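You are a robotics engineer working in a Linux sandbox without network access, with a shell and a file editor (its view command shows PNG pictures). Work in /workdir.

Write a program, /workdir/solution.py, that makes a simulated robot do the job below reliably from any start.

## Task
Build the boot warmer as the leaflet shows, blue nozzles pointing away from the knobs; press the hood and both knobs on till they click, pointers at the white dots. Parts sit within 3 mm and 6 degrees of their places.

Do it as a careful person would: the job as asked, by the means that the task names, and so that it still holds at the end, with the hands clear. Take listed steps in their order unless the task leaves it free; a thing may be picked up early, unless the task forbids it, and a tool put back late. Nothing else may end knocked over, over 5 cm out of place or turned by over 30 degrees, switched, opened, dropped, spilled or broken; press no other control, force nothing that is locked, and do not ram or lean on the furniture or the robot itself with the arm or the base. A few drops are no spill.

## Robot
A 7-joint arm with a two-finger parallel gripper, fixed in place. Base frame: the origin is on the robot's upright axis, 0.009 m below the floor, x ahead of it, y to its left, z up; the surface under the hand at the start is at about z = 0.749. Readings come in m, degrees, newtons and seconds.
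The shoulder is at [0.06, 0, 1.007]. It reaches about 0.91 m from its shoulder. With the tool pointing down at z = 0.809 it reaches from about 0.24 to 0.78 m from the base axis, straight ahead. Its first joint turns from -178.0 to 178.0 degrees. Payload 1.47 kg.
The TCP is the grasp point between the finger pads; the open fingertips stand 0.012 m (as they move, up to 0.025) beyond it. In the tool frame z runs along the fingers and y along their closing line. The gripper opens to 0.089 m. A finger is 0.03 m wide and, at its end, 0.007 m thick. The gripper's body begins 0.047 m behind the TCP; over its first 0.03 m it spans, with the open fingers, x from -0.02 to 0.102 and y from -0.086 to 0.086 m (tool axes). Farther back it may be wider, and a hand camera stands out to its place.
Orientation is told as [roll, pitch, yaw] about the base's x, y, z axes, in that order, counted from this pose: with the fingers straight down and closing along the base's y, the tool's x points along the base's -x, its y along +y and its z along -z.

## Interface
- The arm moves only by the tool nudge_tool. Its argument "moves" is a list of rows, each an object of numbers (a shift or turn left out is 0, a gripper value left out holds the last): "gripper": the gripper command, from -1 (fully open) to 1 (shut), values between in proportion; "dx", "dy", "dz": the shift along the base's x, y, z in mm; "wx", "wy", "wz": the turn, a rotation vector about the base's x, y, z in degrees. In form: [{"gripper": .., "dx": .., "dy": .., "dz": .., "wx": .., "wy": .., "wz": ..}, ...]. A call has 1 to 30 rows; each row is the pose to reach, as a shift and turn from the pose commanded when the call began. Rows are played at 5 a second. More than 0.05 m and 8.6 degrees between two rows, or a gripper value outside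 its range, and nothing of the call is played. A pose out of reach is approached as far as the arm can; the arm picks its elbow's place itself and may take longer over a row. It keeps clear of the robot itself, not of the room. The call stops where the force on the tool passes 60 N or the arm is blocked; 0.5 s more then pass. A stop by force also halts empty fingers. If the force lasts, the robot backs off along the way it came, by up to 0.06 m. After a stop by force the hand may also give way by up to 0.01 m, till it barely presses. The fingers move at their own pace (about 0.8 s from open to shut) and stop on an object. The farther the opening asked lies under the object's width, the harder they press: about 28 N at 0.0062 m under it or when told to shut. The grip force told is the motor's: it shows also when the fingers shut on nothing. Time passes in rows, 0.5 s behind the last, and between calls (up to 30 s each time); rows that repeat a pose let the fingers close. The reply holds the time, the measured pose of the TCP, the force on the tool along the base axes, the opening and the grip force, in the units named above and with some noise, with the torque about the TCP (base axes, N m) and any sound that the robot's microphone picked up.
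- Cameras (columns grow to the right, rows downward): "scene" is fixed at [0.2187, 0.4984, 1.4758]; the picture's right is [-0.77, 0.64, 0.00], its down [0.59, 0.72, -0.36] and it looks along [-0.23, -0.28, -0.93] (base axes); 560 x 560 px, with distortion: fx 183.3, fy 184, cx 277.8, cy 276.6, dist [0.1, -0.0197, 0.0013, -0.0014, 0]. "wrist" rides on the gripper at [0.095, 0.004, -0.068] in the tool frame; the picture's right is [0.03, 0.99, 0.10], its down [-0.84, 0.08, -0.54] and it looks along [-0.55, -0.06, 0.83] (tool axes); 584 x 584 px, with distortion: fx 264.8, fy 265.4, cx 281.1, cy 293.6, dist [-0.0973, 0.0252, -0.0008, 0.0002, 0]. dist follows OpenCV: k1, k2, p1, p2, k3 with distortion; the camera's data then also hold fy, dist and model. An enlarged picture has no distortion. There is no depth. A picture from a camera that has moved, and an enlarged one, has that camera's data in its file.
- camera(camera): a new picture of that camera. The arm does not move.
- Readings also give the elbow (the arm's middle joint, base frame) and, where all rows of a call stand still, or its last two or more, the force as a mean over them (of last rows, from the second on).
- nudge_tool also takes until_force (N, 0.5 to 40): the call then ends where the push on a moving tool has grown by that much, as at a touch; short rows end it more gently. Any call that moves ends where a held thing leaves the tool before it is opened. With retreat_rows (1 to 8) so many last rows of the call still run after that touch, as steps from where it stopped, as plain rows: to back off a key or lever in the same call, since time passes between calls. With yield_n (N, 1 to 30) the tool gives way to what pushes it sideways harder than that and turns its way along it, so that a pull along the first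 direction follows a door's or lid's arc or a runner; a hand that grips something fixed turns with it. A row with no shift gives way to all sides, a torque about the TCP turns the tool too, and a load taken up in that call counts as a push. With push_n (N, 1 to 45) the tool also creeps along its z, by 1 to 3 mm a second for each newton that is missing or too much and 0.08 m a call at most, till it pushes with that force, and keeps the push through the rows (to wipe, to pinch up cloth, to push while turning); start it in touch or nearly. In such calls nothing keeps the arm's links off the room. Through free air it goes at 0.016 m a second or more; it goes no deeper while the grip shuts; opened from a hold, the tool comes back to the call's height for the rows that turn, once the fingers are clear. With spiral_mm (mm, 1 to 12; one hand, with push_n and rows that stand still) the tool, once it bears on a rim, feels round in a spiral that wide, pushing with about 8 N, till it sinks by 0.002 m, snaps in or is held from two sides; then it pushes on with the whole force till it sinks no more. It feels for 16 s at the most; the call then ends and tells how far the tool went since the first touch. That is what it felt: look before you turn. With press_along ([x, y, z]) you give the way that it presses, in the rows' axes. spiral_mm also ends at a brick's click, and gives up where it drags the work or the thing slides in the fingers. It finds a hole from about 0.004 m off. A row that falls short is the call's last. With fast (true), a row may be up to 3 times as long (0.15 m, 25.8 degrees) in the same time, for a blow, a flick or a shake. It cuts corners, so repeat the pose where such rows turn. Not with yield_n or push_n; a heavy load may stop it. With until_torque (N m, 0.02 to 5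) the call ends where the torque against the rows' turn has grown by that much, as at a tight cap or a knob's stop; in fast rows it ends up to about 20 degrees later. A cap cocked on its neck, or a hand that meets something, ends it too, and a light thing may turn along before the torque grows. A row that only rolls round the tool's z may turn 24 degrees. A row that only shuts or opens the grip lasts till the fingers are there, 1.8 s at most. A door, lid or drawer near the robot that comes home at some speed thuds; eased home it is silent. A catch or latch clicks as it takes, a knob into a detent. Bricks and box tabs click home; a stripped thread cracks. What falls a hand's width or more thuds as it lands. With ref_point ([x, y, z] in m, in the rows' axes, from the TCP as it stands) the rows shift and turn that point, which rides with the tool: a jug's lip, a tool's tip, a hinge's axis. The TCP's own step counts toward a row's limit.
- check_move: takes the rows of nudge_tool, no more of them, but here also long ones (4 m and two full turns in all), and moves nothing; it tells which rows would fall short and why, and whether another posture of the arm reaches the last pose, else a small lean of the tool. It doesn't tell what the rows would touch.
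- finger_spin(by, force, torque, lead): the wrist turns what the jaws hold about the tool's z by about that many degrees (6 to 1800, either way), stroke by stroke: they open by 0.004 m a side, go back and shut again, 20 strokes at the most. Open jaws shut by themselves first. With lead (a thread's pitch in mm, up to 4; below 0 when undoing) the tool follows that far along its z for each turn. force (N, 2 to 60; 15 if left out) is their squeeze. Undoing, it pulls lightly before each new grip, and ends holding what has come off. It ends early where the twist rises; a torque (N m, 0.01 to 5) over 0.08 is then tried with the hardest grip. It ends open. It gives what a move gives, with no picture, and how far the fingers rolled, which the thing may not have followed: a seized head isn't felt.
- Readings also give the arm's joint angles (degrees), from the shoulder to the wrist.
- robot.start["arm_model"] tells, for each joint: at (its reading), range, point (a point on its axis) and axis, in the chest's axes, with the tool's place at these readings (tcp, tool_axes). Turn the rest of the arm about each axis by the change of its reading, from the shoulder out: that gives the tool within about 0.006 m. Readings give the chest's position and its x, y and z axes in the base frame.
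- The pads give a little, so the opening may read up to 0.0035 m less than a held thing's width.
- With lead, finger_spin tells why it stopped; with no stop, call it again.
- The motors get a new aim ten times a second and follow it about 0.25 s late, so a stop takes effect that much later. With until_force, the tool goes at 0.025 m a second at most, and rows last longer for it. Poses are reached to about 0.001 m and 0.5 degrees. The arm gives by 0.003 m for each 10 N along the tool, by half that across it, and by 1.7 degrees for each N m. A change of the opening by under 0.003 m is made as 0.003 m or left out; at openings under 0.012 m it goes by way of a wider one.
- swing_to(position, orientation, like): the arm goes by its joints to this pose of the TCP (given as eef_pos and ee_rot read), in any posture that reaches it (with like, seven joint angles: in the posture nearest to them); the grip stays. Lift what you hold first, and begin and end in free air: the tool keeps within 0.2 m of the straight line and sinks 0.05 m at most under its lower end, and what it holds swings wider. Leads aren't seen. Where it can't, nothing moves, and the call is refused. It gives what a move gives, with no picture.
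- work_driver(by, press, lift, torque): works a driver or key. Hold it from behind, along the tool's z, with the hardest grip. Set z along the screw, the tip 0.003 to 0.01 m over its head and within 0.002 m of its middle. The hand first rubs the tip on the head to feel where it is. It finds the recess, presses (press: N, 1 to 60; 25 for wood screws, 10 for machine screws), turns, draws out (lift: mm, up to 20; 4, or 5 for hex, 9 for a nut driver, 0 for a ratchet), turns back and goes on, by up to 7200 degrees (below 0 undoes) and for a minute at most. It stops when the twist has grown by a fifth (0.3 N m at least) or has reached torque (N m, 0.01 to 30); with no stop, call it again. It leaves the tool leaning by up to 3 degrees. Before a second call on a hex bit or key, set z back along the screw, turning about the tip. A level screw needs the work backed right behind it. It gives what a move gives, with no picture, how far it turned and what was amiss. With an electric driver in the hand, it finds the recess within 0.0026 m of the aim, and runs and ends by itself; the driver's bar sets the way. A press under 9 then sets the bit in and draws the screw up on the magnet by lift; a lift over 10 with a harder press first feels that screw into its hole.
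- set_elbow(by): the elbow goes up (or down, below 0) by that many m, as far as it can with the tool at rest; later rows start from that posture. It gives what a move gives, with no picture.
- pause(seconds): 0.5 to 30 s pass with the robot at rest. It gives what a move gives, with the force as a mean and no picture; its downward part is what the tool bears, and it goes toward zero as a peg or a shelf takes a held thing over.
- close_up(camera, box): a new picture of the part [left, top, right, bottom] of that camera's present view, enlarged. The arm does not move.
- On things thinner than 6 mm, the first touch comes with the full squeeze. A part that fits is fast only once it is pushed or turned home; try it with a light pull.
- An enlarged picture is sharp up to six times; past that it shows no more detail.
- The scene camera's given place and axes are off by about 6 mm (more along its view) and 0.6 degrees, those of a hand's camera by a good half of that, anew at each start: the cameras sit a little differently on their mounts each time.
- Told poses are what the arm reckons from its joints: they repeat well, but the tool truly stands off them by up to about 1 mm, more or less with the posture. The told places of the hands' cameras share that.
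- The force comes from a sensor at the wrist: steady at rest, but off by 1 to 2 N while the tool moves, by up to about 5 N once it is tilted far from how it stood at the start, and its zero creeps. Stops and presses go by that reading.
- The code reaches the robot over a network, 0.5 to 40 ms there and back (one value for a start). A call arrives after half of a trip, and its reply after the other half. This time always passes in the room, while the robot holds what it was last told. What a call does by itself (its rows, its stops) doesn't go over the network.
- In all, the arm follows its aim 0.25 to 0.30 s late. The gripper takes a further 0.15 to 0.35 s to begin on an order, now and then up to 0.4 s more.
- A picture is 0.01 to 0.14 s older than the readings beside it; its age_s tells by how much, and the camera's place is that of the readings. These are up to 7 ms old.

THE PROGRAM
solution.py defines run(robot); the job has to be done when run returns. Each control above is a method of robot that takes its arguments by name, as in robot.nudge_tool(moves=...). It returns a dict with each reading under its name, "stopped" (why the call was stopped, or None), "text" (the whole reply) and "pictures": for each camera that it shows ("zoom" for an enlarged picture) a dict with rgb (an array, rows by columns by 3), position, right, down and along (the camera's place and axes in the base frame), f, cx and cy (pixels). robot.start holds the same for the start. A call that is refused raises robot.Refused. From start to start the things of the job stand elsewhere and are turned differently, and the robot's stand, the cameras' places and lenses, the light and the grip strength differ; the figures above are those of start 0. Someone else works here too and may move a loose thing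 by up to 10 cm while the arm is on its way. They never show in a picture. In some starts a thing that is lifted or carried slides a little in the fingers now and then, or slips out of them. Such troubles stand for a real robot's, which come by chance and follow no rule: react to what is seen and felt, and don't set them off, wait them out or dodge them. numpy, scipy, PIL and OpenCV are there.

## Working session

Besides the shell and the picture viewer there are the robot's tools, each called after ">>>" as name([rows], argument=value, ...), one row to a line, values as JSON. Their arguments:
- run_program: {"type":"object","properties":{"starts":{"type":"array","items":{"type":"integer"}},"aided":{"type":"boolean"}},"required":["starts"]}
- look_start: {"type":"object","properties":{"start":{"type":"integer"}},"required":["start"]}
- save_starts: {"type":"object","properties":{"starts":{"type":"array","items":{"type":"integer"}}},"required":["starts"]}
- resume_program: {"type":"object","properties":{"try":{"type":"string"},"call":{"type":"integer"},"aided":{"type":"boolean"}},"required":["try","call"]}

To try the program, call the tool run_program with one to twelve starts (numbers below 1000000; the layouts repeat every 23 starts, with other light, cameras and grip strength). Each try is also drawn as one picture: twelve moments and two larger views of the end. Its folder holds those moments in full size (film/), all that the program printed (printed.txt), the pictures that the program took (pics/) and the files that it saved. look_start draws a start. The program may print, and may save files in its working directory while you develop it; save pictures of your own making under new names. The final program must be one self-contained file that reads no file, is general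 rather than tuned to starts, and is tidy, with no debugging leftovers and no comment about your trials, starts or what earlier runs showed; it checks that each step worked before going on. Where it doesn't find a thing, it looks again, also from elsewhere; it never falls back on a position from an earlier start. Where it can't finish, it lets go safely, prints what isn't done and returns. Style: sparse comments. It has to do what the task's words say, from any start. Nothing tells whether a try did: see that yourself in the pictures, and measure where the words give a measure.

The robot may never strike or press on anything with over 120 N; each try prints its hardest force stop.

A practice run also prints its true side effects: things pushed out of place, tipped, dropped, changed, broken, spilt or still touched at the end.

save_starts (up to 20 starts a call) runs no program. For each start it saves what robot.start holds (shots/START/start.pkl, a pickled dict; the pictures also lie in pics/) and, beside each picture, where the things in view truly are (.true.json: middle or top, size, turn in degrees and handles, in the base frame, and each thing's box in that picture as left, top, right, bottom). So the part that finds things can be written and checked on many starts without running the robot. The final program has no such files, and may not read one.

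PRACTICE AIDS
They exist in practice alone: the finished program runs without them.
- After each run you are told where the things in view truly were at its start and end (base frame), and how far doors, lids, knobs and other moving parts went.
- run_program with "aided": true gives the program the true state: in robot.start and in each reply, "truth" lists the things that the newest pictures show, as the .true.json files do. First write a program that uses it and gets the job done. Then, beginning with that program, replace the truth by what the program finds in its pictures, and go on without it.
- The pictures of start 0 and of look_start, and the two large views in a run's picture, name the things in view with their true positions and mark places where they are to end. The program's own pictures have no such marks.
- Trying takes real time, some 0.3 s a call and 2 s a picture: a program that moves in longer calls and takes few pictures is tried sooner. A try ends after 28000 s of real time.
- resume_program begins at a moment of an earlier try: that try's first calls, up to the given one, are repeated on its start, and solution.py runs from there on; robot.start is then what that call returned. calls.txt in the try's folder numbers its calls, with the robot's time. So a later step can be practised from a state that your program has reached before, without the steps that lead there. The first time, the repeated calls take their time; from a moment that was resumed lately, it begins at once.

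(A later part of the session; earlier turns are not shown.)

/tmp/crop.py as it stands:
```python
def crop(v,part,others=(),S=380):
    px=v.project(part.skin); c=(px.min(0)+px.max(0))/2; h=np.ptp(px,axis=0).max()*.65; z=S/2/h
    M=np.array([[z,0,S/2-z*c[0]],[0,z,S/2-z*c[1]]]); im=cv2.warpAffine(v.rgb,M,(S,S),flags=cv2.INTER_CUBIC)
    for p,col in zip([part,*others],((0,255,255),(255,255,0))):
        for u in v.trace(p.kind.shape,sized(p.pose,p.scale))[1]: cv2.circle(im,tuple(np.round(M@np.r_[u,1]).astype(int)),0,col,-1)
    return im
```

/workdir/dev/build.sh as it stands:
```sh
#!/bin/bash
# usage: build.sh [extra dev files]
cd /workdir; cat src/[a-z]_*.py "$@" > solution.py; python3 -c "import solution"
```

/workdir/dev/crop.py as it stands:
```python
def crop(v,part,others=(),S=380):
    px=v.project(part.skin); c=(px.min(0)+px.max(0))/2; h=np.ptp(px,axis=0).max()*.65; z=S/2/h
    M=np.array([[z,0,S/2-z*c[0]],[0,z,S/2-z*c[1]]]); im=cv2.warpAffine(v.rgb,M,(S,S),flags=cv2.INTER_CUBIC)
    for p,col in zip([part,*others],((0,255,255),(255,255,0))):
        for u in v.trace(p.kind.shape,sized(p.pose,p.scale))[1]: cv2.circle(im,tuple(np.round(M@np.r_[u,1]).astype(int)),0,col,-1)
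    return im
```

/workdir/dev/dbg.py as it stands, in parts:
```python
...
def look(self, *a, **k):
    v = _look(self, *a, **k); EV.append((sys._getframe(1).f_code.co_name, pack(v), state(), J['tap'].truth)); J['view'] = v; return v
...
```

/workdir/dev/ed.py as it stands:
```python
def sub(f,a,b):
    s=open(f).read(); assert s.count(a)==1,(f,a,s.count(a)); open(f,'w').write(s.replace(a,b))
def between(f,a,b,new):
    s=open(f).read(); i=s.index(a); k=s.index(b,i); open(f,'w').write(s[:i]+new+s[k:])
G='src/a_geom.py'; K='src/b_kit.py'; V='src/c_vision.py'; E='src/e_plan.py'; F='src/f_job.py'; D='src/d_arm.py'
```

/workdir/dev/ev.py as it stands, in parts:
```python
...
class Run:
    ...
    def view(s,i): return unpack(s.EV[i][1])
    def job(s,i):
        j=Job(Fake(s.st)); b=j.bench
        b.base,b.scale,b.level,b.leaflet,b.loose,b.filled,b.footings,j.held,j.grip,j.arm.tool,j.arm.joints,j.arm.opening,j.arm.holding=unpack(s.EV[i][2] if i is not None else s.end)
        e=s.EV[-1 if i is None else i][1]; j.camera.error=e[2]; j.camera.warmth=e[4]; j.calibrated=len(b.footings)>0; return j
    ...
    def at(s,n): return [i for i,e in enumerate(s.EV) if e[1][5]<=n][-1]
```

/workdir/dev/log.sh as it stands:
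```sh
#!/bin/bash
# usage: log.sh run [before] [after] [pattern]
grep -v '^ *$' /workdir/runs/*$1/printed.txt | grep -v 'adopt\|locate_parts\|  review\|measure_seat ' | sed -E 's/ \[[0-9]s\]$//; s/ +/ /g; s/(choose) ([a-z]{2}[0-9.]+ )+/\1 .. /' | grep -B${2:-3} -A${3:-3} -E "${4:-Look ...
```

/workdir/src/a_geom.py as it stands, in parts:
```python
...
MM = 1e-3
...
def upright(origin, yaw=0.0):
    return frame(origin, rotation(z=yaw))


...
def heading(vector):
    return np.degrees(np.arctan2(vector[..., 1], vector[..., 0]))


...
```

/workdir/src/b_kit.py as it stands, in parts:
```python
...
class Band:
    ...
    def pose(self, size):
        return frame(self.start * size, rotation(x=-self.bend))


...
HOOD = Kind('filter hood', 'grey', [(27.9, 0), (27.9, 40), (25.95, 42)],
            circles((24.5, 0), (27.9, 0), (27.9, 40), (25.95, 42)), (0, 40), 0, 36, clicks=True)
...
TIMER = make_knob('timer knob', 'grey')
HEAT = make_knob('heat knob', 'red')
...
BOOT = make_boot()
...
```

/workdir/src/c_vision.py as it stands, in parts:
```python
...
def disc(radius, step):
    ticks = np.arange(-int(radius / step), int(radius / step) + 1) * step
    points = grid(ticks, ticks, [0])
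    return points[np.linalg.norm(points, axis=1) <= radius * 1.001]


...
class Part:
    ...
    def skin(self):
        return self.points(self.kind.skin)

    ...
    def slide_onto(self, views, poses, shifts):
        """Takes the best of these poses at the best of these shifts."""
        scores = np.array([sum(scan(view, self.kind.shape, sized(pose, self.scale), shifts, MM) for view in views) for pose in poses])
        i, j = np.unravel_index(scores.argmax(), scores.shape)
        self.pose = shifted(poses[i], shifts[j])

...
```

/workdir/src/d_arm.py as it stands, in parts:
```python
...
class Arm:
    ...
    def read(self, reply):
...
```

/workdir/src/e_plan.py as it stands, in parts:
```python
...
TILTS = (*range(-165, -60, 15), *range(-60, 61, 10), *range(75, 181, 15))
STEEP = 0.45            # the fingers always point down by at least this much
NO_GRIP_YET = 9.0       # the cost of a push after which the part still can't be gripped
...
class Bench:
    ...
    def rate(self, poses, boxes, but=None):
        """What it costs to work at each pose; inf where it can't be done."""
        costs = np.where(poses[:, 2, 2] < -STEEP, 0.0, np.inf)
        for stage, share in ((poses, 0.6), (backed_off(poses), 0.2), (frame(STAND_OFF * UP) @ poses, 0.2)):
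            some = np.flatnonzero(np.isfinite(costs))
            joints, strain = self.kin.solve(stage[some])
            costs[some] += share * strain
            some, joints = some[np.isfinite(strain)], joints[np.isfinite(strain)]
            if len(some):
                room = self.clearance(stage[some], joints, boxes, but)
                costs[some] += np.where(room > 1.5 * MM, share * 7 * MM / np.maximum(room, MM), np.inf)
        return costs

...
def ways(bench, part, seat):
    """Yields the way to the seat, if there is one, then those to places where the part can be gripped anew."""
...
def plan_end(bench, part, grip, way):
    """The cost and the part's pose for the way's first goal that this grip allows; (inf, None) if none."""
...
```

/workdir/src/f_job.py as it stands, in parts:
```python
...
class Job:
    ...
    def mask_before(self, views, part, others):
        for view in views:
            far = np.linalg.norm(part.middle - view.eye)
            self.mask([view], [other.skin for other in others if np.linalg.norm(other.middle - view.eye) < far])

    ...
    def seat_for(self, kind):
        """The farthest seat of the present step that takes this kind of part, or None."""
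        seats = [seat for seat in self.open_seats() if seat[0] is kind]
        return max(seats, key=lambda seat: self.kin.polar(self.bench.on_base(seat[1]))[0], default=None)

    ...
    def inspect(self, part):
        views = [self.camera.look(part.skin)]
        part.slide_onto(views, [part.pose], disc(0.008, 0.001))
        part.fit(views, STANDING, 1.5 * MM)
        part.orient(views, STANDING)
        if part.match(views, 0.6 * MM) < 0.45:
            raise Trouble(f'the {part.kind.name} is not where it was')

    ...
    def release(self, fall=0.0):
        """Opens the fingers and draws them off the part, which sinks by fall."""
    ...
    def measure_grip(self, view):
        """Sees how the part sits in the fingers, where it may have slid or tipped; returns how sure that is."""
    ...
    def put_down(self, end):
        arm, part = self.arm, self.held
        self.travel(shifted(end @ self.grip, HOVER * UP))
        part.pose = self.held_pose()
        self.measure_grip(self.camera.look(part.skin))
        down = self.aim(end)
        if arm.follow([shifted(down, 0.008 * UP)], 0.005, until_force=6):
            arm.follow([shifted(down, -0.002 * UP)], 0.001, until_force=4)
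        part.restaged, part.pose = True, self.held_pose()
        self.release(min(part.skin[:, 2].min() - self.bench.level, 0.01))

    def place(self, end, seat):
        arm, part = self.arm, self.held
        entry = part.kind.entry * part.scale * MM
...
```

```bash
cd /workdir; cat > /tmp/e.py <<'EOF'
exec(open('dev/ed.py').read())
sub(D,'''\nMAST = ''','''\nEYE = np.array([0.095, 0.004, -0.068])  # about where the camera sits on the tool
MAST = ''')
sub(F,'''        views = [self.camera.look(part.skin)]
        part.slide_onto(views, [part.pose], disc(0.008, 0.001))
''','''        views = [self.camera.look(part.skin)]
        self.mask_before(views, part, [other for other in self.bench.loose if other is not part])
        part.slide_onto(views, [part.pose], disc(0.008, 0.001))
''')
sub(F,'''        self.release(min(part.skin[:, 2].min() - self.bench.level, 0.01))
''','''        self.release(min(part.skin[:, 2].min() - self.bench.level, 0.01))
        if part.tilt < 40:
            part.pose = upright((*part.pose[:2, 3], self.bench.level), heading(part.pose[:3, 0]))
''')
EOF
python /tmp/e.py;  export OMP_NUM_THREADS=1 OPENBLAS_NUM_THREADS=1
(python dev/t_dry.py 74 80 81 59 83 84 85 86 87 88 89 90 > /tmp/d1.txt 2>&1 &
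python dev/t_dry.py 91 92 93 94 95 96 97 98 99 100 101 102 > /tmp/d2.txt 2>&1; wait); cat /tmp/d1.txt /tmp/d2.txt | cut -c1-60 | head -24| tr '\n' ';'; dev/build.sh dev/dbg.py
```

```text
74 L5 15 bo>0.7 24s;80 L11 15 24s;81 L12 15 gl1.4 bo>0.5 24s;59 L13 15 24s;83 L14 15 25s;84 L15 15 bo>0.6 27s;85 L16 15 he1.5 26s;86 L17 15 24s;87 L18 15 gl1.9 bo1.4 24s;88 L19 15 25s;89 L20 15 ti1.5 25s;90 L21 15 23s;91 L22 15 23s;92 L0 15 23s;93 L1 15 bo>0.6 26s;94 L2 15 he1.6 bo1.4 23s;95 L3 15 bo>0.4 25s;96 L4 15 bo>0.7 24s;97 L5 15 bo>0.8 25s;98 L6 15 he1.7 26s;99 L7 15 25s;100 L8 15 25s;101 L9 15 bo2.1 bo>0.9 24s;102 L10 15 bo>0.6 25s;
```

>>> run_program(starts=[97,98,103,104,105,106,107,108], aided=true)

```text
start 97: the program ran to its end; ended at 1663 s after 1190 calls; force stops 0; side effects: none; picture: runs/028_start97/film.png
truly, at the start (base frame, m): blower base middle [0.561, 0.13, 0.787], turned -81.0 degrees; air pipe middle [0.311, 0.245, 0.797], turned -21.0 degrees; air pipe middle [0.552, 0.426, 0.797], turned -141.0 degrees; air pipe middle [0.302, 0.348, 0.797], turned -116.0 degrees; air pipe middle [0.749, -0.119, 0.797], turned 170.0 degrees; air pipe middle [0.693, 0.127, 0.797], turned 71.0 degrees; air pipe middle [0.517, -0.173, 0.797], turned -26.0 degrees; glove nozzle middle [0.412, -0.227, 0.791], turned 169.0 degrees; boot nozzle middle [0.56, 0.519, 0.787], turned 146.0 degrees; glove nozzle middle [0.425, 0.574, 0.791], turned 171.0 degrees; boot nozzle middle [0.685, 0.211, 0.787], turned 63.0 degrees; air filter middle [0.424, 0.32, 0.768], turned 92.0 degrees; scent cartridge middle [0.362, 0.208, 0.769], turned 78.0 degrees; filter hood middle [0.722, 0.528, 0.771], turned -177.0 degrees; timer knob middle [0.396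, -0.03, 0.759], turned -141.0 degrees; heat knob middle [0.368, -0.131, 0.759], turned 78.0 degrees
truly, at the end (base frame, m): blower base middle [0.561, 0.13, 0.787], turned -81.0 degrees; air pipe middle [0.621, 0.03, 0.931], turned -87.0 degrees; air pipe middle [0.598, 0.172, 0.855], turned -102.0 degrees; air pipe middle [0.586, 0.242, 0.931], turned -143.0 degrees; air pipe middle [0.586, 0.243, 0.855], turned -151.0 degrees; air pipe middle [0.621, 0.03, 0.855], turned 62.0 degrees; air pipe middle [0.61, 0.101, 0.855], turned -107.0 degrees; glove nozzle middle [0.61, 0.101, 0.925], turned -122.0 degrees; boot nozzle middle [0.632, 0.031, 0.998], turned -80.0 degrees; glove nozzle middle [0.598, 0.172, 0.925], turned 151.0 degrees; boot nozzle middle [0.598, 0.244, 0.998], turned -78.0 degrees; air filter middle [0.501, 0.23, 0.825], turned 41.0 degrees; scent cartridge middle [0.514, 0.151, 0.826], turned 133.0 degrees; filter hood middle [0.501, 0.229, 0.829], turned -98.0 degrees; timer knob middle [0.526, 0.074, 0.817], turned -82.0 degrees; heat knob middle [0.537, 0.009, 0.817], turned -80.0 degrees
                                                                                                                                                                                                                                                                                                                                                                                                                                                                                                                                                                                                                                                                                                                                                                                                                                                                                                                                                                                                                                                                                                                                                                                                                                                                                                            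                                                                                                                                                                                                                                                                                                                                                                                                                                                                                                                                                                                                                                                                                                                                                                                                                                                                                                                                                                                                                                                                                                     
END filled 15 calls 1190 t 1663 cpu 185 | worst [1.64 1.69 3.  ] boot nozzle [1.28 1.19 3.  ] | part slipped out of fingers; part slipped out of fingers; part shifted in fingers

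start 98: the program ran to its end; ended at 1160 s after 793 calls; force stops 0; side effects: none; picture: runs/028_start98/film.png
truly, at the start (base frame, m): blower base middle [0.548, 0.409, 0.78], turned 129.0 degrees; air pipe middle [0.358, 0.518, 0.789], turned 179.0 degrees; air pipe middle [0.547, 0.147, 0.789], turned 144.0 degrees; air pipe middle [0.472, 0.085, 0.789], turned -165.0 degrees; air pipe middle [0.104, 0.508, 0.789], turned -60.0 degrees; air pipe middle [0.678, 0.036, 0.789], turned 141.0 degrees; air pipe middle [0.473, 0.243, 0.789], turned -12.0 degrees; glove nozzle middle [0.24, 0.739, 0.783], turned 81.0 degrees; boot nozzle middle [0.676, 0.151, 0.779], turned 87.0 degrees; glove nozzle middle [0.411, 0.364, 0.783], turned -105.0 degrees; boot nozzle middle [0.255, 0.624, 0.779], turned 79.0 degrees; air filter middle [0.324, 0.409, 0.761], turned -66.0 degrees; scent cartridge middle [0.31, 0.306, 0.762], turned -123.0 degrees; filter hood middle [0.173, 0.45, 0.764], turned 103.0 degrees; timer knob middle [0.348, 0.209, 0.753], turned -79.0 degrees; heat knob middle [0.441, 0.278, 0.753], turned 121.0 degrees
truly, at the end (base frame, m): blower base middle [0.548, 0.409, 0.78], turned 129.0 degrees; air pipe middle [0.58, 0.305, 0.842], turned 129.0 degrees; air pipe middle [0.537, 0.358, 0.842], turned 37.0 degrees; air pipe middle [0.58, 0.305, 0.914], turned 129.0 degrees; air pipe middle [0.495, 0.41, 0.842], turned -141.0 degrees; air pipe middle [0.453, 0.462, 0.842], turned -73.0 degrees; air pipe middle [0.453, 0.461, 0.914], turned -122.0 degrees; glove nozzle middle [0.495, 0.41, 0.908], turned 90.0 degrees; boot nozzle middle [0.571, 0.298, 0.977], turned 129.0 degrees; glove nozzle middle [0.538, 0.357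, 0.908], turned 160.0 degrees; boot nozzle middle [0.445, 0.455, 0.977], turned 129.0 degrees; air filter middle [0.642, 0.357, 0.815], turned -162.0 degrees; scent cartridge middle [0.596, 0.413, 0.816], turned 6.0 degrees; filter hood middle [0.642, 0.356, 0.818], turned 53.0 degrees; timer knob middle [0.55, 0.47, 0.807], turned 130.0 degrees; heat knob middle [0.511, 0.518, 0.807], turned 128.0 degrees
                                                                                                                                                                                                                                                                                                                                                                                                                                                                                                                                                                                                                                                                                                                                                                                                                                                                                                                                                                                                                                                                                                                                                                                                                                                                                                                                                                                                                                                                                                                                                                                                                                                                                                                                                                                                                                                                                                                                                                                                                                                                     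                                                                                                                                                                                                                                                                                                                                                                                           
END filled 15 calls 793 t 1160 cpu 147 | worst [0.96 1.43 1.  ]  | boot nozzle hangs loose in fingers; part slipped out of fingers

start 103: the program ran to its end; ended at 822 s after 560 calls; force stops 0; side effects: none; picture: runs/028_start103/film.png
truly, at the start (base frame, m): blower base middle [0.358, 0.45, 0.771], turned -28.0 degrees; air pipe middle [0.191, 0.684, 0.781], turned -142.0 degrees; air pipe middle [0.088, 0.649, 0.781], turned 167.0 degrees; air pipe middle [0.43, 0.572, 0.781], turned -80.0 degrees; air pipe middle [0.212, 0.272, 0.781], turned -172.0 degrees; air pipe middle [0.617, 0.418, 0.781], turned -78.0 degrees; air pipe middle [0.654, 0.261, 0.781], turned -143.0 degrees; glove nozzle middle [0.572, 0.177, 0.774], turned 95.0 degrees; boot nozzle middle [0.517, 0.293, 0.771], turned -132.0 degrees; glove nozzle middle [0.123, 0.587, 0.774], turned 61.0 degrees; boot nozzle middle [0.02, 0.447, 0.771], turned 115.0 degrees; air filter middle [0.594, 0.27, 0.751], turned 127.0 degrees; scent cartridge middle [0.087, 0.492, 0.752], turned 119.0 degrees; filter hood middle [0.131, 0.363, 0.754], turned 114.0 degrees; timer knob middle [0.337, 0.203, 0.742], turned -83.0 degrees; heat knob middle [0.323, 0.286, 0.742], turned 57.0 degrees
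truly, at the end (base frame, m): blower base middle [0.358, 0.45, 0.771], turned -28.0 degrees; air pipe middle [0.476, 0.438, 0.839], turned -49.0 degrees; air pipe middle [0.347, 0.506, 0.839], turned -160.0 degrees; air pipe middle [0.282, 0.539, 0.839], turned 163.0 degrees; air pipe middle [0.281, 0.54, 0.918], turned -80.0 degrees; air pipe middle [0.412, 0.472, 0.839], turned -75.0 degrees; air pipe middle [0.476, 0.438, 0.918], turned -34.0 degrees; glove nozzle middle [0.347, 0.506, 0.912], turned -83.0 degrees; boot nozzle middle [0.481, 0.448, 0.986], turned -27.0 degrees; glove nozzle middle [0.411, 0.472, 0.912], turned -12.0 degrees; boot nozzle middle [0.287, 0.551, 0.986], turned -28.0 degrees; scent cartridge middle [0.312, 0.425, 0.811], turned 92.0 degrees; filter hood middle [0.241, 0.462, 0.813], turned 176.0 degrees; timer knob middle [0.382, 0.388, 0.801], turned -27.0 degrees; heat knob middle [0.443, 0.356, 0.802], turned -28.0 degrees
                                                                                                                                                                                                                                                                                                                                                                                                                                                                                                                                                                                                                                                                                                                                                                                                                                                                                                                                                                                                                                                                                                                                                                                                                                                                                                                                                                                                                                                                               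                                                                                                                                                                                                                                                                                                                                                                                                                                                                                                                                                                                                                                                                                                                                                                                                                                                                                                                                                                                                                        
END filled 15 calls 560 t 822 cpu 98 | worst [1.9  2.39 1.  ] heat knob [1.26 2.39 0.  ] |

start 104: the program ran to its end; ended at 890 s after 646 calls; force stops 0; side effects: none; picture: runs/028_start104/film.png
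truly, at the start (base frame, m): blower base middle [0.531, 0.311, 0.766], turned -63.0 degrees; air pipe middle [0.511, 0.115, 0.775], turned -17.0 degrees; air pipe middle [0.665, 0.33, 0.775], turned 146.0 degrees; air pipe middle [0.557, 0.503, 0.775], turned -72.0 degrees; air pipe middle [0.539, -0.16, 0.775], turned 29.0 degrees; air pipe middle [0.362, 0.635, 0.775], turned -149.0 degrees; air pipe middle [0.204, 0.493, 0.775], turned -148.0 degrees; glove nozzle middle [0.867, 0.066, 0.769], turned -79.0 degrees; boot nozzle middle [0.772, -0.046, 0.765], turned 114.0 degrees; glove nozzle middle [0.711, 0.183, 0.769], turned -174.0 degrees; boot nozzle middle [0.356, 0.481, 0.765], turned 155.0 degrees; air filter middle [0.409, 0.198, 0.748], turned -116.0 degrees; scent cartridge middle [0.369, 0.332, 0.749], turned -100.0 degrees; filter hood middle [0.319, 0.182, 0.751], turned 57.0 degrees; timer knob middle [0.586, 0.01, 0.739], turned -130.0 degrees; heat knob middle [0.632, 0.0, 0.739], turned -94.0 degrees
truly, at the end (base frame, m): blower base middle [0.532, 0.311, 0.766], turned -63.0 degrees; air pipe middle [0.612, 0.241, 0.898], turned 40.0 degrees; air pipe middle [0.582, 0.3, 0.827], turned -157.0 degrees; air pipe middle [0.523, 0.418, 0.827], turned 30.0 degrees; air pipe middle [0.522, 0.418, 0.898], turned -33.0 degrees; air pipe middle [0.552, 0.359, 0.827], turned -32.0 degrees; air pipe middle [0.612, 0.24, 0.827], turned 164.0 degrees; glove nozzle middle [0.553, 0.359, 0.892], turned -7.0 degrees; boot nozzle middle [0.621, 0.246, 0.96], turned -62.0 degrees; glove nozzle middle [0.582, 0.3, 0.892], turned -178.0 degrees; boot nozzle middle [0.532, 0.423, 0.96], turned -63.0 degrees; air filter middle [0.452, 0.383, 0.8], turned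 -179.0 degrees; scent cartridge middle [0.484, 0.318, 0.802], turned -164.0 degrees; filter hood middle [0.452, 0.382, 0.804], turned -23.0 degrees; timer knob middle [0.516, 0.253, 0.793], turned -61.0 degrees; heat knob middle [0.544, 0.198, 0.793], turned -63.0 degrees
                                                                                                                                                                                                                                                                                                                                                                                                                                                                                                                                                                                                                                                                                                                                                                                                                                                                                                                                                                                                                                                                                                                                                                                                                                                                                                                                                                                                                                                                                                                                                                                                                                                                                                                                                                                                                                                                                                                                                                                                                                                                                                                                                                                                              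                                                                                                                                                                                                                                                                                                                   
END filled 15 calls 646 t 890 cpu 95 | worst [1.75 0.83 2.  ]  |

start 105: the program ran to its end; ended at 971 s after 636 calls; force stops 0; side effects: none; picture: runs/028_start105/film.png
truly, at the start (base frame, m): blower base middle [0.435, 0.326, 0.779], turned 111.0 degrees; air pipe middle [0.578, 0.386, 0.789], turned 163.0 degrees; air pipe middle [0.111, 0.607, 0.789], turned -64.0 degrees; air pipe middle [0.551, 0.13, 0.789], turned 89.0 degrees; air pipe middle [0.624, 0.2, 0.789], turned -138.0 degrees; air pipe middle [0.151, 0.513, 0.789], turned -74.0 degrees; air pipe middle [0.644, -0.049, 0.789], turned 52.0 degrees; glove nozzle middle [0.274, 0.566, 0.783], turned 176.0 degrees; boot nozzle middle [0.238, 0.727, 0.779], turned 51.0 degrees; glove nozzle middle [0.732, 0.129, 0.783], turned -161.0 degrees; boot nozzle middle [0.5, -0.01, 0.779], turned 2.0 degrees; air filter middle [0.33, 0.239, 0.761], turned 88.0 degrees; scent cartridge middle [0.177, 0.466, 0.762], turned -120.0 degrees; filter hood middle [0.231, 0.295, 0.764], turned 151.0 degrees; timer knob middle [0.407, 0.036, 0.752], turned -68.0 degrees; heat knob middle [0.375, 0.116, 0.752], turned -54.0 degrees
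truly, at the end (base frame, m): blower base middle [0.435, 0.326, 0.779], turned 111.0 degrees; air pipe middle [0.36, 0.408, 0.844], turned -55.0 degrees; air pipe middle [0.385, 0.344, 0.844], turned 92.0 degrees; air pipe middle [0.434, 0.216, 0.918], turned -25.0 degrees; air pipe middle [0.409, 0.28, 0.844], turned -10.0 degrees; air pipe middle [0.36, 0.409, 0.918], turned 51.0 degrees; air pipe middle [0.434, 0.216, 0.844], turned 163.0 degrees; glove nozzle middle [0.409, 0.28, 0.912], turned 33.0 degrees; boot nozzle middle [0.35, 0.405, 0.982], turned 111.0 degrees; glove nozzle middle [0.385, 0.344, 0.912], turned 98.0 degrees; boot nozzle middle [0.423, 0.212, 0.982], turned 110.0 degrees; air filter middle [0.512, 0.244, 0.816], turned -161.0 degrees; scent cartridge middle [0.484, 0.316, 0.817], turned -9.0 degrees; filter hood middle [0.511, 0.245, 0.819], turned 66.0 degrees; timer knob middle [0.457, 0.385, 0.808], turned 110.0 degrees; heat knob middle [0.434, 0.445, 0.808], turned 111.0 degrees
                                                                                                                                                                                                                                                                                                                                                                                                                                                                                                                                                                                                                                                                                                                                                                                                                                                                                                                                                                                                                                                                                                                                                                                                                                                                                                                                                                                                                        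                                                                                                                                                                                                                                                                                                                                                                                                                                                                                                                                                                                                                                                                                                                                                                                                                                                                                                                                                                                                                                                                             
END filled 15 calls 636 t 971 cpu 114 | worst [1.76 0.93 1.  ]  | part slipped out of fingers

start 106: the program ran to its end; ended at 860 s after 578 calls; force stops 0; side effects: none; picture: runs/028_start106/film.png
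truly, at the start (base frame, m): blower base middle [0.435, -0.461, 0.785], turned -139.0 degrees; air pipe middle [0.403, -0.226, 0.794], turned 5.0 degrees; air pipe middle [0.182, -0.63, 0.794], turned 162.0 degrees; air pipe middle [0.848, -0.231, 0.794], turned 86.0 degrees; air pipe middle [0.129, -0.454, 0.794], turned -92.0 degrees; air pipe middle [0.658, -0.206, 0.794], turned -162.0 degrees; air pipe middle [0.133, -0.755, 0.794], turned 176.0 degrees; glove nozzle middle [0.46, -0.188, 0.788], turned 18.0 degrees; boot nozzle middle [0.301, -0.605, 0.785], turned 9.0 degrees; glove nozzle middle [0.261, -0.238, 0.788], turned -37.0 degrees; boot nozzle middle [0.573, -0.228, 0.785], turned -53.0 degrees; air filter middle [0.379, -0.279, 0.766], turned -177.0 degrees; scent cartridge middle [0.202, -0.307, 0.767], turned 158.0 degrees; filter hood middle [0.308, -0.341, 0.769], turned 165.0 degrees; timer knob middle [0.084, -0.553, 0.758], turned -150.0 degrees; heat knob middle [0.24, -0.325, 0.758], turned 169.0 degrees
truly, at the end (base frame, m): blower base middle [0.435, -0.461, 0.785], turned -139.0 degrees; air pipe middle [0.54, -0.425, 0.923], turned -119.0 degrees; air pipe middle [0.437, -0.516, 0.849], turned 39.0 degrees; air pipe middle [0.385, -0.559, 0.849], turned 8.0 degrees; air pipe middle [0.385, -0.559, 0.923], turned -35.0 degrees; air pipe middle [0.488, -0.47, 0.849], turned -166.0 degrees; air pipe middle [0.54, -0.424, 0.849], turned -158.0 degrees; glove nozzle middle [0.436, -0.516, 0.917], turned 14.0 degrees; boot nozzle middle [0.392, -0.567, 0.987], turned -139.0 degrees; glove nozzle middle [0.489, -0.47, 0.917], turned 34.0 degrees; boot nozzle middle [0.547, -0.433, 0.987], turned -138.0 degrees; air filter middle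 [0.485, -0.363, 0.821], turned 44.0 degrees; scent cartridge middle [0.429, -0.413, 0.822], turned 19.0 degrees; filter hood middle [0.485, -0.362, 0.824], turned 161.0 degrees; timer knob middle [0.373, -0.461, 0.813], turned -137.0 degrees; heat knob middle [0.325, -0.503, 0.813], turned -140.0 degrees
                                                                                                                                                                                                                                                                                                                                                                                                                                                                                                                                                                                                                                                                                                                                                                                                                                                                                                                                                                                                                                                                                                                                                                                                                                                                                                                                                                                                                                                                                                                                                                                                                                                                                                                                                                                                                                                                                                                                                                                                                                                                                                                                                                             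                                                                                                                                                                                                                                                                                                                                                    
END filled 15 calls 578 t 860 cpu 95 | worst [1.68 1.12 2.  ]  |

start 107: the program ran to its end; ended at 867 s after 596 calls; force stops 0; side effects: none; picture: runs/028_start107/film.png
truly, at the start (base frame, m): blower base middle [0.466, 0.326, 0.779], turned -57.0 degrees; air pipe middle [0.192, 0.501, 0.789], turned 153.0 degrees; air pipe middle [0.214, 0.728, 0.789], turned 76.0 degrees; air pipe middle [0.357, 0.687, 0.789], turned -42.0 degrees; air pipe middle [0.345, 0.212, 0.789], turned -63.0 degrees; air pipe middle [0.599, 0.03, 0.789], turned -17.0 degrees; air pipe middle [0.384, 0.542, 0.789], turned -148.0 degrees; glove nozzle middle [0.648, 0.0, 0.783], turned 126.0 degrees; boot nozzle middle [0.277, 0.247, 0.779], turned 79.0 degrees; glove nozzle middle [0.68, 0.113, 0.783], turned 53.0 degrees; boot nozzle middle [0.609, 0.168, 0.779], turned 125.0 degrees; air filter middle [0.313, 0.317, 0.759], turned 118.0 degrees; scent cartridge middle [0.221, 0.445, 0.76], turned 100.0 degrees; filter hood middle [0.225, 0.328, 0.762], turned -49.0 degrees; timer knob middle [0.351, 0.128, 0.749], turned 147.0 degrees; heat knob middle [0.468, 0.037, 0.749], turned 167.0 degrees
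truly, at the end (base frame, m): blower base middle [0.466, 0.326, 0.779], turned -57.0 degrees; air pipe middle [0.442, 0.444, 0.93], turned 112.0 degrees; air pipe middle [0.483, 0.382, 0.849], turned 139.0 degrees; air pipe middle [0.442, 0.444, 0.849], turned -144.0 degrees; air pipe middle [0.566, 0.256, 0.93], turned -90.0 degrees; air pipe middle [0.525, 0.319, 0.849], turned -72.0 degrees; air pipe middle [0.566, 0.256, 0.849], turned -175.0 degrees; glove nozzle middle [0.524, 0.319, 0.924], turned -21.0 degrees; boot nozzle middle [0.576, 0.263, 1.0], turned -57.0 degrees; glove nozzle middle [0.483, 0.382, 0.924], turned 42.0 degrees; boot nozzle middle [0.452, 0.451, 1.0], turned -56.0 degrees; air filter middle [0.367, 0.395, 0.819], turned 61.0 degrees; scent cartridge middle [0.412, 0.327, 0.82], turned 58.0 degrees; filter hood middle [0.366, 0.395, 0.822], turned -61.0 degrees; timer knob middle [0.456, 0.258, 0.81], turned -56.0 degrees; heat knob middle [0.495, 0.199, 0.81], turned -57.0 degrees
                                                                                                                                                                                                                                                                                                                                                                                                                                                                                                                                                                                                                                                                                                                                                                                                                                                                                                                                                                                                                                                                                                                                                                                                                                                                                                                                                                                                                        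                                                                                                                                                                                                                                                                                                                                                                                                                                                                                                                                                                                                                                                                                                                                                                                                                                                                                                                                                                                                                                                                                                         
END filled 15 calls 596 t 867 cpu 96 | worst [1.26 1.89 1.  ]  |

start 108: the program ran to its end; ended at 912 s after 611 calls; force stops 0; side effects: none; picture: runs/028_start108/film.png
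truly, at the start (base frame, m): blower base middle [0.524, -0.033, 0.77], turned -93.0 degrees; air pipe middle [0.423, 0.293, 0.779], turned -161.0 degrees; air pipe middle [0.526, 0.323, 0.779], turned 59.0 degrees; air pipe middle [0.406, 0.193, 0.779], turned -138.0 degrees; air pipe middle [0.681, -0.082, 0.779], turned -6.0 degrees; air pipe middle [0.558, -0.448, 0.779], turned 91.0 degrees; air pipe middle [0.545, 0.202, 0.779], turned 60.0 degrees; glove nozzle middle [0.469, -0.437, 0.773], turned 137.0 degrees; boot nozzle middle [0.757, 0.247, 0.77], turned -152.0 degrees; glove nozzle middle [0.369, -0.193, 0.773], turned -20.0 degrees; boot nozzle middle [0.635, -0.275, 0.77], turned -87.0 degrees; air filter middle [0.324, -0.011, 0.751], turned -149.0 degrees; scent cartridge middle [0.558, -0.22, 0.752], turned 116.0 degrees; filter hood middle [0.489, 0.442, 0.754], turned 158.0 degrees; timer knob middle [0.464, -0.275, 0.743], turned -165.0 degrees; heat knob middle [0.351, -0.11, 0.743], turned 49.0 degrees
truly, at the end (base frame, m): blower base middle [0.524, -0.033, 0.77], turned -93.0 degrees; air pipe middle [0.56, -0.137, 0.907], turned -179.0 degrees; air pipe middle [0.564, -0.069, 0.834], turned 44.0 degrees; air pipe middle [0.57, 0.067, 0.907], turned -110.0 degrees; air pipe middle [0.57, 0.067, 0.834], turned 7.0 degrees; air pipe middle [0.56, -0.137, 0.834], turned 13.0 degrees; air pipe middle [0.567, -0.001, 0.834], turned -17.0 degrees; glove nozzle middle [0.564, -0.069, 0.901], turned 74.0 degrees; boot nozzle middle [0.572, -0.138, 0.97], turned -93.0 degrees; glove nozzle middle [0.567, -0.001, 0.901], turned 7.0 degrees; boot nozzle middle [0.581, 0.067, 0.97], turned -92.0 degrees; scent cartridge middle [0.485, -0.004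, 0.807], turned 98.0 degrees; filter hood middle [0.488, 0.07, 0.809], turned -175.0 degrees; timer knob middle [0.481, -0.078, 0.798], turned -91.0 degrees; heat knob middle [0.478, -0.142, 0.798], turned -94.0 degrees
                                                                                                                                                                                                                                                                                                                                                                                                                                                                                                                                                                                                                                                                                                                                                                                                                                                                                                                                                                                                                                                                                                                                                                                                                                                                                                                                                                                                                                                                                                                                                                                                                                                                                                                                                                                                                                                                                                                                                                                                                                                                                                                                                                                                                                                                   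                                                                                                                                                                                                                               
END filled 15 calls 611 t 912 cpu 112 | worst [1.46 0.51 2.  ]  | fingers missed scent cartridge
```

```bash
cd /workdir; dev/log.sh 028_start103 0 9 "== heat knob" | head -14; echo; dev/log.sh 028_start108 3 6 "fingers missed" | head -12; echo; dev/log.sh 028_start97 3 0 "Looking|put_down" | head -60
```

```text
 next_part #187 == heat knob r0.39 b47 tilt -0 t251
 inspect #193 [-0.17 0.16 0.09 0.01 -0.01 -1.11] m0.90
 measure_grip #204 [ 0.14 0.29 -0.09 0.13 0.46 0.26] m0.89
 press #232 F 13 sank 7.9 of 12.3
 insert #232 True foot [ 0.43 -0.12 2.43] click False q[ 49. 21. -7. 115. 4. 44. 142.]
 #233 t298 {} p[442.9 356.2 824.7] F[0.38 0.25 0.25] o41.6 heard: snap
 measure_seated #235 heat knob [ 0.07 3.4 -0.16] tilt 0.1 m0.90
 next_part #235 == timer knob r0.34 b36 tilt -0 t300
 inspect #240 [-0.39 0.05 0.01 0.02 -0. -1.49] m0.92
 measure_grip #251 [ 0.01 0.1 0.08 -0.17 0.1 0.4 ] m0.92

 measure_seated #145 filter hood [0.55 0.4 0. ] tilt 0.3 m0.90
 next_part #145 == scent cartridge r0.54 b-24 tilt -0 t205
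 inspect #151 [-0.38 -0.35 0.28 0.16 0. 0.03] m0.90
Looking again: the fingers missed the scent cartridge.
 let_go #156 None
 choose .. miss [] next 
 next_part #191 == scent cartridge r0.51 b-28 tilt -0 t257
 inspect #196 [-0.21 -0.22 0.3 0.11 -0.05 0.02] m0.88
 measure_grip #207 [-0.13 0.09 0.55 0.1 -0.86 0. ] m0.89
 insert #213 True foot [-0.21 1.08 -0.33] click False q[ -6. 4. 6. 136. -1. 40. 138.]
--
 let_go #572 None

 next_part #173 == scent cartridge r0.37 b34 tilt -0 t232
 inspect #179 [-0.52 0.12 0.26 -0.1 0.14 -0.07] m0.89
 #184 t249 {} p[422.7 290.9 826.1] F[ 0.2 -0.3 0.1] o0.0 stopped in row 6: the held thing left the tool
Looking again: the part slipped out of the fingers.
--
 next_part #313 == scent cartridge r0.43 b38 tilt -90 t396
 inspect #318 [ 0.01 -0.28 0.37 0.14 -0.04 0. ] m0.82
 measure_grip #328 [ 0.08 0.72 1.29 0.01 1.09 -0.71] m0.79
 put_down #332 at [ 645.27 -224.21 762.18] tilt 90
 next_part #332 == scent cartridge r0.63 b-21 tilt 30 t431
 inspect #339 [-0.05 1.3 0.69 0.84 -0.09 -0. ] m0.74
 #344 t457 {} p[ 677.9 -118.2 810.3] F[ 0.2 -0.1 -0.3] o0.0 stopped in row 7: the held thing left the tool
Looking again: the part slipped out of the fingers.
--
 measure_seated #618 heat knob [0.78 0.76 2.55] tilt 0.5 m0.88
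 next_part #618 == boot nozzle r0.67 b18 tilt 10 t790
 inspect #624 [ 0.23 -0.19 0.32 -0.16 0.02 -2.06] m0.92
 put_down #630 at [694.93 206.44 787.9 ] tilt 0
Looking again: the part shifted in the fingers.
--
 next_part #994 == boot nozzle r0.58 b39 tilt -105 t1323
 inspect #999 [ 0.02 -0.03 0.69 -0.18 0.01 -5.99] m0.85
 measure_grip #1009 [-0.89 1. 2.22 0.54 -0.21 -0.43] m0.78
 put_down #1013 at [ 540.28 -255.02 769. ] tilt 92
--
 inspect #1021 [-0.23 0.25 -0.29 0.55 0.01 -0. ] m0.70
 measure_grip #1033 [-0.33 0.23 -0.97 -0.76 -5.78 1.21] m0.78
 measure_grip #1039 [ 1.07 -0.11 -0.36 0.45 -1.73 -0.91] m0.73
 put_down #1043 at [ 539.51 -254.54 768.89] tilt 92
--
 inspect #1048 [-0.22 -0.14 2.52 1.57 0.04 -3.06] m0.66
 measure_grip #1060 [-1. 0.11 -0.05 -1.27 -5.08 0.37] m0.76
 measure_grip #1066 [ 2.09 0.24 -1.08 0.59 -5.36 -0.03] m0.72
 put_down #1070 at [ 539.94 -255.07 768.89] tilt 92
--
 next_part #1110 == boot nozzle r0.73 b46 tilt 20 t1540
 inspect #1116 [ 1. 0.43 0.29 -0.08 0.02 0.25] m0.91
 measure_grip #1126 [-0.21 0.24 -0.47 -0.66 -0.38 -1.58] m0.87
 put_down #1130 at [434.68 405.36 787.49] tilt 0
```

```bash
cd /workdir; dev/log.sh 028_start97 0 28 "next_part #994" | head -34; dev/log.sh 028_start97 0 10 "next_part #618"; cat > /tmp/a.py <<'EOF'
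exec(open('/workdir/dev/ev.py').read())
import re
for d in sorted(glob.glob('/workdir/runs/02[2678]*/ev.pkl')):
    name=d.split('/')[-2]; R=Run(name); txt=open(R.dir+'/printed.txt').read()
    T=[x for e in R.EV[-7:] for x in e[3]]; b=[x for x in T if x['name']=='blower base'][-1]; s=b['size'][0]/.3
    o=[]
    for k in (HEAT,TIMER,HOOD):
        m=re.findall(r'measure_seated #\d+ %s \[([^\]]*)\]'%k.name,txt); x=[x for x in T if x['name']==k.name]
        if m and x:
            x=x[-1]; z=(x['centre'][2]+sum(x['foot_top_z']))/3-(b['centre'][2]+sum(b['foot_top_z']))/3-(56-37+(18 if k is not HOOD else 42)/2)*s*MM
            o.append('%.1f/%.1f'%(float(m[-1].split()[1]),z*1e3))
    print(name[9:],*o,end=' | ')
EOF
python /tmp/a.py
```

```text
 next_part #994 == boot nozzle r0.58 b39 tilt -105 t1323
 inspect #999 [ 0.02 -0.03 0.69 -0.18 0.01 -5.99] m0.85
 measure_grip #1009 [-0.89 1. 2.22 0.54 -0.21 -0.43] m0.78
 put_down #1013 at [ 540.28 -255.02 769. ] tilt 92
 next_part #1013 == boot nozzle r0.54 b-28 tilt -60 t1369
 inspect #1018 [-0.26 -1.18 3.66 1.12 0.04 -3.04] m0.70
 inspect #1021 [-0.23 0.25 -0.29 0.55 0.01 -0. ] m0.70
 measure_grip #1033 [-0.33 0.23 -0.97 -0.76 -5.78 1.21] m0.78
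 measure_grip #1039 [ 1.07 -0.11 -0.36 0.45 -1.73 -0.91] m0.73
 put_down #1043 at [ 539.51 -254.54 768.89] tilt 92
 next_part #1043 == boot nozzle r0.54 b-28 tilt -60 t1425
 inspect #1048 [-0.22 -0.14 2.52 1.57 0.04 -3.06] m0.66
 measure_grip #1060 [-1. 0.11 -0.05 -1.27 -5.08 0.37] m0.76
 measure_grip #1066 [ 2.09 0.24 -1.08 0.59 -5.36 -0.03] m0.72
 put_down #1070 at [ 539.94 -255.07 768.89] tilt 92
 next_part #1070 == boot nozzle r0.54 b-28 tilt -60 t1478
 inspect #1075 [-0.19 -0.68 2.76 1.56 0.05 -3.07] m0.68
 measure_grip #1087 [-0.58 0.72 -0.29 2.27 -1.21 0.28] m0.73
 insert #1093 True foot [-0.77 0.09 4.88] click False q[ -35. 16. 44. 116. 64. 55. -118.]
 measure_seated #1097 boot nozzle [ 0.99 -0.07 -3.86] tilt 1.1 m0.80
 inspect #1102 [1.25 0.09 0.87 0.45 0. 0.38] m0.93
 measure_grip #1106 [ 0.51 -0.02 -0.38 0.03 0.24 2.26] m0.88
 turn_on_seat #1109 None
 measure_seated #1110 boot nozzle [0.17 0.8 1.28] tilt 0.3 m0.91
 next_part #1110 == boot nozzle r0.73 b46 tilt 20 t1540
 inspect #1116 [ 1. 0.43 0.29 -0.08 0.02 0.25] m0.91
 measure_grip #1126 [-0.21 0.24 -0.47 -0.66 -0.38 -1.58] m0.87
 put_down #1130 at [434.68 405.36 787.49] tilt 0
 next_part #1130 == boot nozzle r0.55 b47 tilt -0 t1578
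 next_part #618 == boot nozzle r0.67 b18 tilt 10 t790
 inspect #624 [ 0.23 -0.19 0.32 -0.16 0.02 -2.06] m0.92
 put_down #630 at [694.93 206.44 787.9 ] tilt 0
Looking again: the part shifted in the fingers.
 measure_grip #631 [ 0.04 3.33 -0.09 0.21 1.8 7.64] m0.40
 let_go #634 None
 choose .. miss ['air pipe', 'air pipe', 'air pipe', 'air pipe', 'boot nozzle', 'boot nozzle'] next air pi0.60 air pi0.59 air pi0.59 air pi0.58 boot n0.56
 choose .. miss [] next air pi0.59 air pi0.58 boot n0.56
 confirm #714 air pipe True at [ 517.38 -173.57 798. ] tilt 0 m0.67
 choose .. miss [] next air pi0.58 boot n0.56
 confirm #729 air pipe True at [552.24 424.98 798.3 ] tilt 0 m0.68
82 1.5/1.1 1.2/1.1 0.5/0.3 | 83 1.6/0.9 1.4/0.9 0.5/0.1 | 84 2.4/1.3 1.7/1.3 0.5/0.4 | 85 2.1/0.7 1.6/0.7 0.4/0.1 | 86 0.7/1.1 2.9/1.1 0.6/0.3 | 87 3.1/1.2 2.1/1.2 0.6/-0.1 | 88 0.7/1.5 2.3/1.5 0.4/0.6 | 89 1.5/1.1 2.1/1.1 0.5/0.1 | 90 2.4/0.9 2.5/0.9 0.7/0.1 | 91 1.9/1.0 1.7/1.0 0.5/0.2 | 92 2.1/1.1 1.5/1.1 0.7/0.3 | 93 2.0/0.9 2.3/0.9 0.5/0.1 | 94 2.0/1.1 2.0/1.1 0.7/0.4 | 95 1.9/1.3 3.2/1.3 0.7/0.3 | 100 2.2/1.7 0.1/0.7 0.6/-0.4 | 101 0.7/1.2 2.2/1.2 0.3/0.5 | 102 1.3/0.8 1.9/0.8 0.6/0.1 | 95 0.9/1.3 2.4/1.3 0.6/0.3 | 96 1.4/1.1 1.6/1.1 0.4/0.3 | 97 1.8/1.3 1.9/1.3 0.9/0.7 | 98 1.2/0.9 1.2/0.9 0.6/0.1 | 99 1.0/1.2 1.1/1.2 0.6/0.3 | 103 3.4/2.0 2.1/1.0 0.4/0.1 | 104 2.3/0.6 1.7/0.6 0.7/0.3 | 105 0.7/1.1 1.2/1.1 0.3/0.3 | 106 1.3/0.9 0.9/0.9 0.9/0.1 | 107 1.9/1.3 1.8/1.3 0.5/0.4 | 108 1.3/0.7 0.9/0.7 0.4/0.1 | 97 0.8/1.3 1.1/1.3 0.7/0.7 | 98 0.5/0.9 0.1/0.9 -1.3/0.1 | 
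```

```bash
cd /workdir; dev/log.sh 028_start97 0 12 "confirm #729" | cut -c1-120; cat > /tmp/a.py <<'EOF'
exec(open('/workdir/dev/ev.py').read()); exec(open('/workdir/dev/crop.py').read())
R=Run('028_start97')
for n,nm,o,r in R.LOG:
    if 624<=n<=634: print(n,nm,o,round(r['time_s'],1),np.array(r['eef_pos'])*1e3,r['opening'],r['force'],r.get('heard'),str(r['stopped'])[:60])
ims=[]
for n in (624,631):
    i=R.at(n); v=R.view(i); j=R.job(i); p=j.held if j.arm.holding else min(j.bench.loose,key=lambda p:np.linalg.norm(p.middle-(.69,.21,.79)))
    print([(x['centre'],x['yaw']) for x in R.EV[i][3] if x['name']=='boot nozzle'])
    ims.append(crop(v,p))
last=None
for e in R.EV:
    c=[(x['centre'],x['yaw']) for x in e[3] if x['name']=='boot nozzle' and x['centre'][1]<.45]
    if c and c!=last and e[1][5]<1000: print(e[0],e[1][5],c); last=c
for n in (1033,1060):
    i=R.at(n-1); v=R.view(i); j=R.job(i); ims.append(crop(v,j.held))
cv2.imwrite('v/a.png',np.hstack(ims)[...,::-1])
EOF
python /tmp/a.py
```

```text
 confirm #729 air pipe True at [552.24 424.98 798.3 ] tilt 0 m0.68
 choose .. miss [] next boot n0.56
 confirm #744 air pipe True at [693.26 125.71 797.01] tilt 0 m0.67
 choose .. miss ['air pipe'] next boot n0.56
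 confirm #759 air pipe True at [311.61 244.47 798.82] tilt 0 m0.63
 choose .. miss ['boot nozzle'] next 
 confirm #775 boot nozzle True at [566.69 527.51 787.23] tilt 0 m0.91
 choose miss ['boot nozzle', 'boot nozzle'] next 
 confirm #775 boot nozzle False False
 choose bo~0.72 miss ['boot nozzle'] next boot n0.35
 confirm #792 boot nozzle True at [511.81 364.32 769.1 ] tilt 97 m0.82
 next_part #792 == air pipe r0.70 b-10 tilt -10 t1003
 inspect #798 [-0.74 -0.18 0.16 -0.01 -0.04 0.13] m0.72
625 nudge_tool {} 802.0 [661.4 223.8 871.8] 0.0499 [1.1, -0.7, 0.7] None None
626 nudge_tool {'until_force': 8} 805.2 [670.1 218.8 810.8] 0.0499 [0.4, -0.6, 0.6] None None
627 nudge_tool {} 807.0 [669.6 218.7 810.6] 0.0355 [0.6, -0.9, 0.4] None None
628 nudge_tool {} 808.4 [669.6 219.2 841.7] 0.0355 [0.2, -0.7, -0.6] None None
629 nudge_tool {} 809.5 [669.6 219.6 865.3] 0.0355 [0.6, -0.6, 0.2] None None
630 nudge_tool {} 814.6 [439.6 423.3 839. ] 0.0331 [0.5, -0.8, 0.2] None None
632 nudge_tool {'until_force': 4} 817.5 [440.6 424.  838.2] 0.0329 [0.7, -0.7, -0.1] None stopped in row 3: the force on the tool changed by as much a
633 nudge_tool {} 818.6 [440.2 423.1 838.7] 0.0432 [0.5, -0.7, 0.1] None None
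634 nudge_tool {} 820.4 [447.9 430.4 897.8] 0.0432 [0.5, -0.8, 0.0] None None
[([0.56, 0.519, 0.787], 146.0), ([0.685, 0.211, 0.787], 63.0)]
[([0.56, 0.519, 0.787], 146.0), ([0.415, 0.398, 0.797], -45.0)]
views_from 6 [([0.685, 0.211, 0.787], 63.0)]
let_go 631 [([0.415, 0.398, 0.797], -45.0)]
views_from 639 [([0.523, 0.364, 0.768], 119.0)]
```

View /workdir/v/a.png

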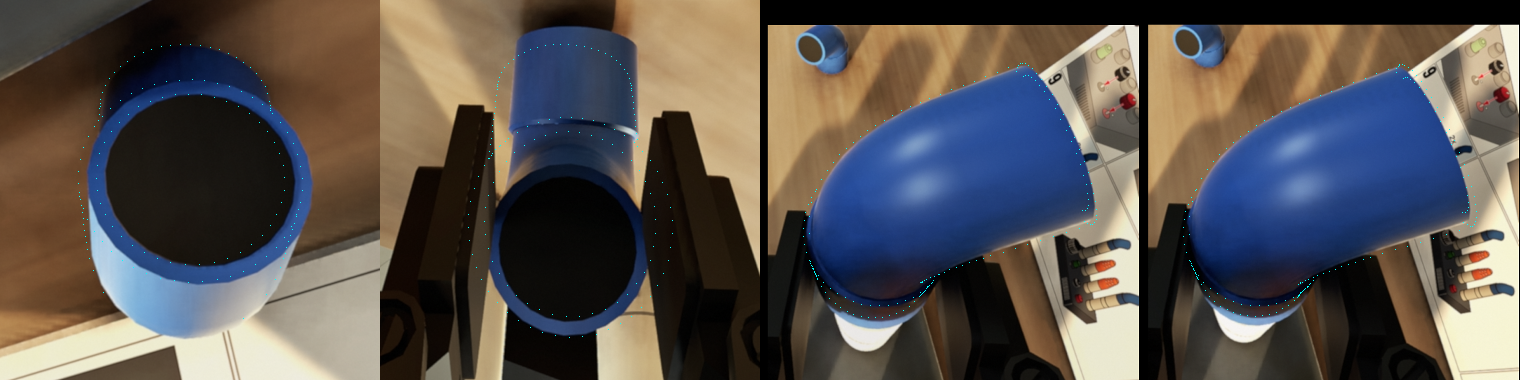

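```bash
cd /workdir; cat > /tmp/a.py <<'EOF'
exec(open('/workdir/dev/ev.py').read())
R=Run('028_start97')
for n in (1033,1060):
    i=R.at(n-1); v=R.view(i); j=R.job(i); j.measure_grip(v); b=j.bench; p=j.held
    w=next(ways(b,p,j.seat_for(BOOT))); print(plan_end(b,p,j.grip,w)[0],(w.goals[0]@j.grip)[2,2])
EOF
python /tmp/a.py; cat > /tmp/e.py <<'EOF'
exec(open('dev/ed.py').read())
sub(E,"        costs = np.where(poses[:, 2, 2] < -STEEP, 0.0, np.inf)\n","""        flatness = np.maximum(poses[:, 2, 2] + STEEP, 0)
        costs = np.where(flatness < 0.15, 15 * flatness, np.inf)
""")
sub(E,"# the fingers always point down by at least this much","# the fingers should point down by at least this much")
EOF
python /tmp/e.py; python /tmp/a.py; dev/build.sh dev/dbg.py
```

```text
inf -0.410395615156739
inf -0.4212955826374323
2.326323445958154 -0.410395615156739
2.168683992757319 -0.4212955826374323
```

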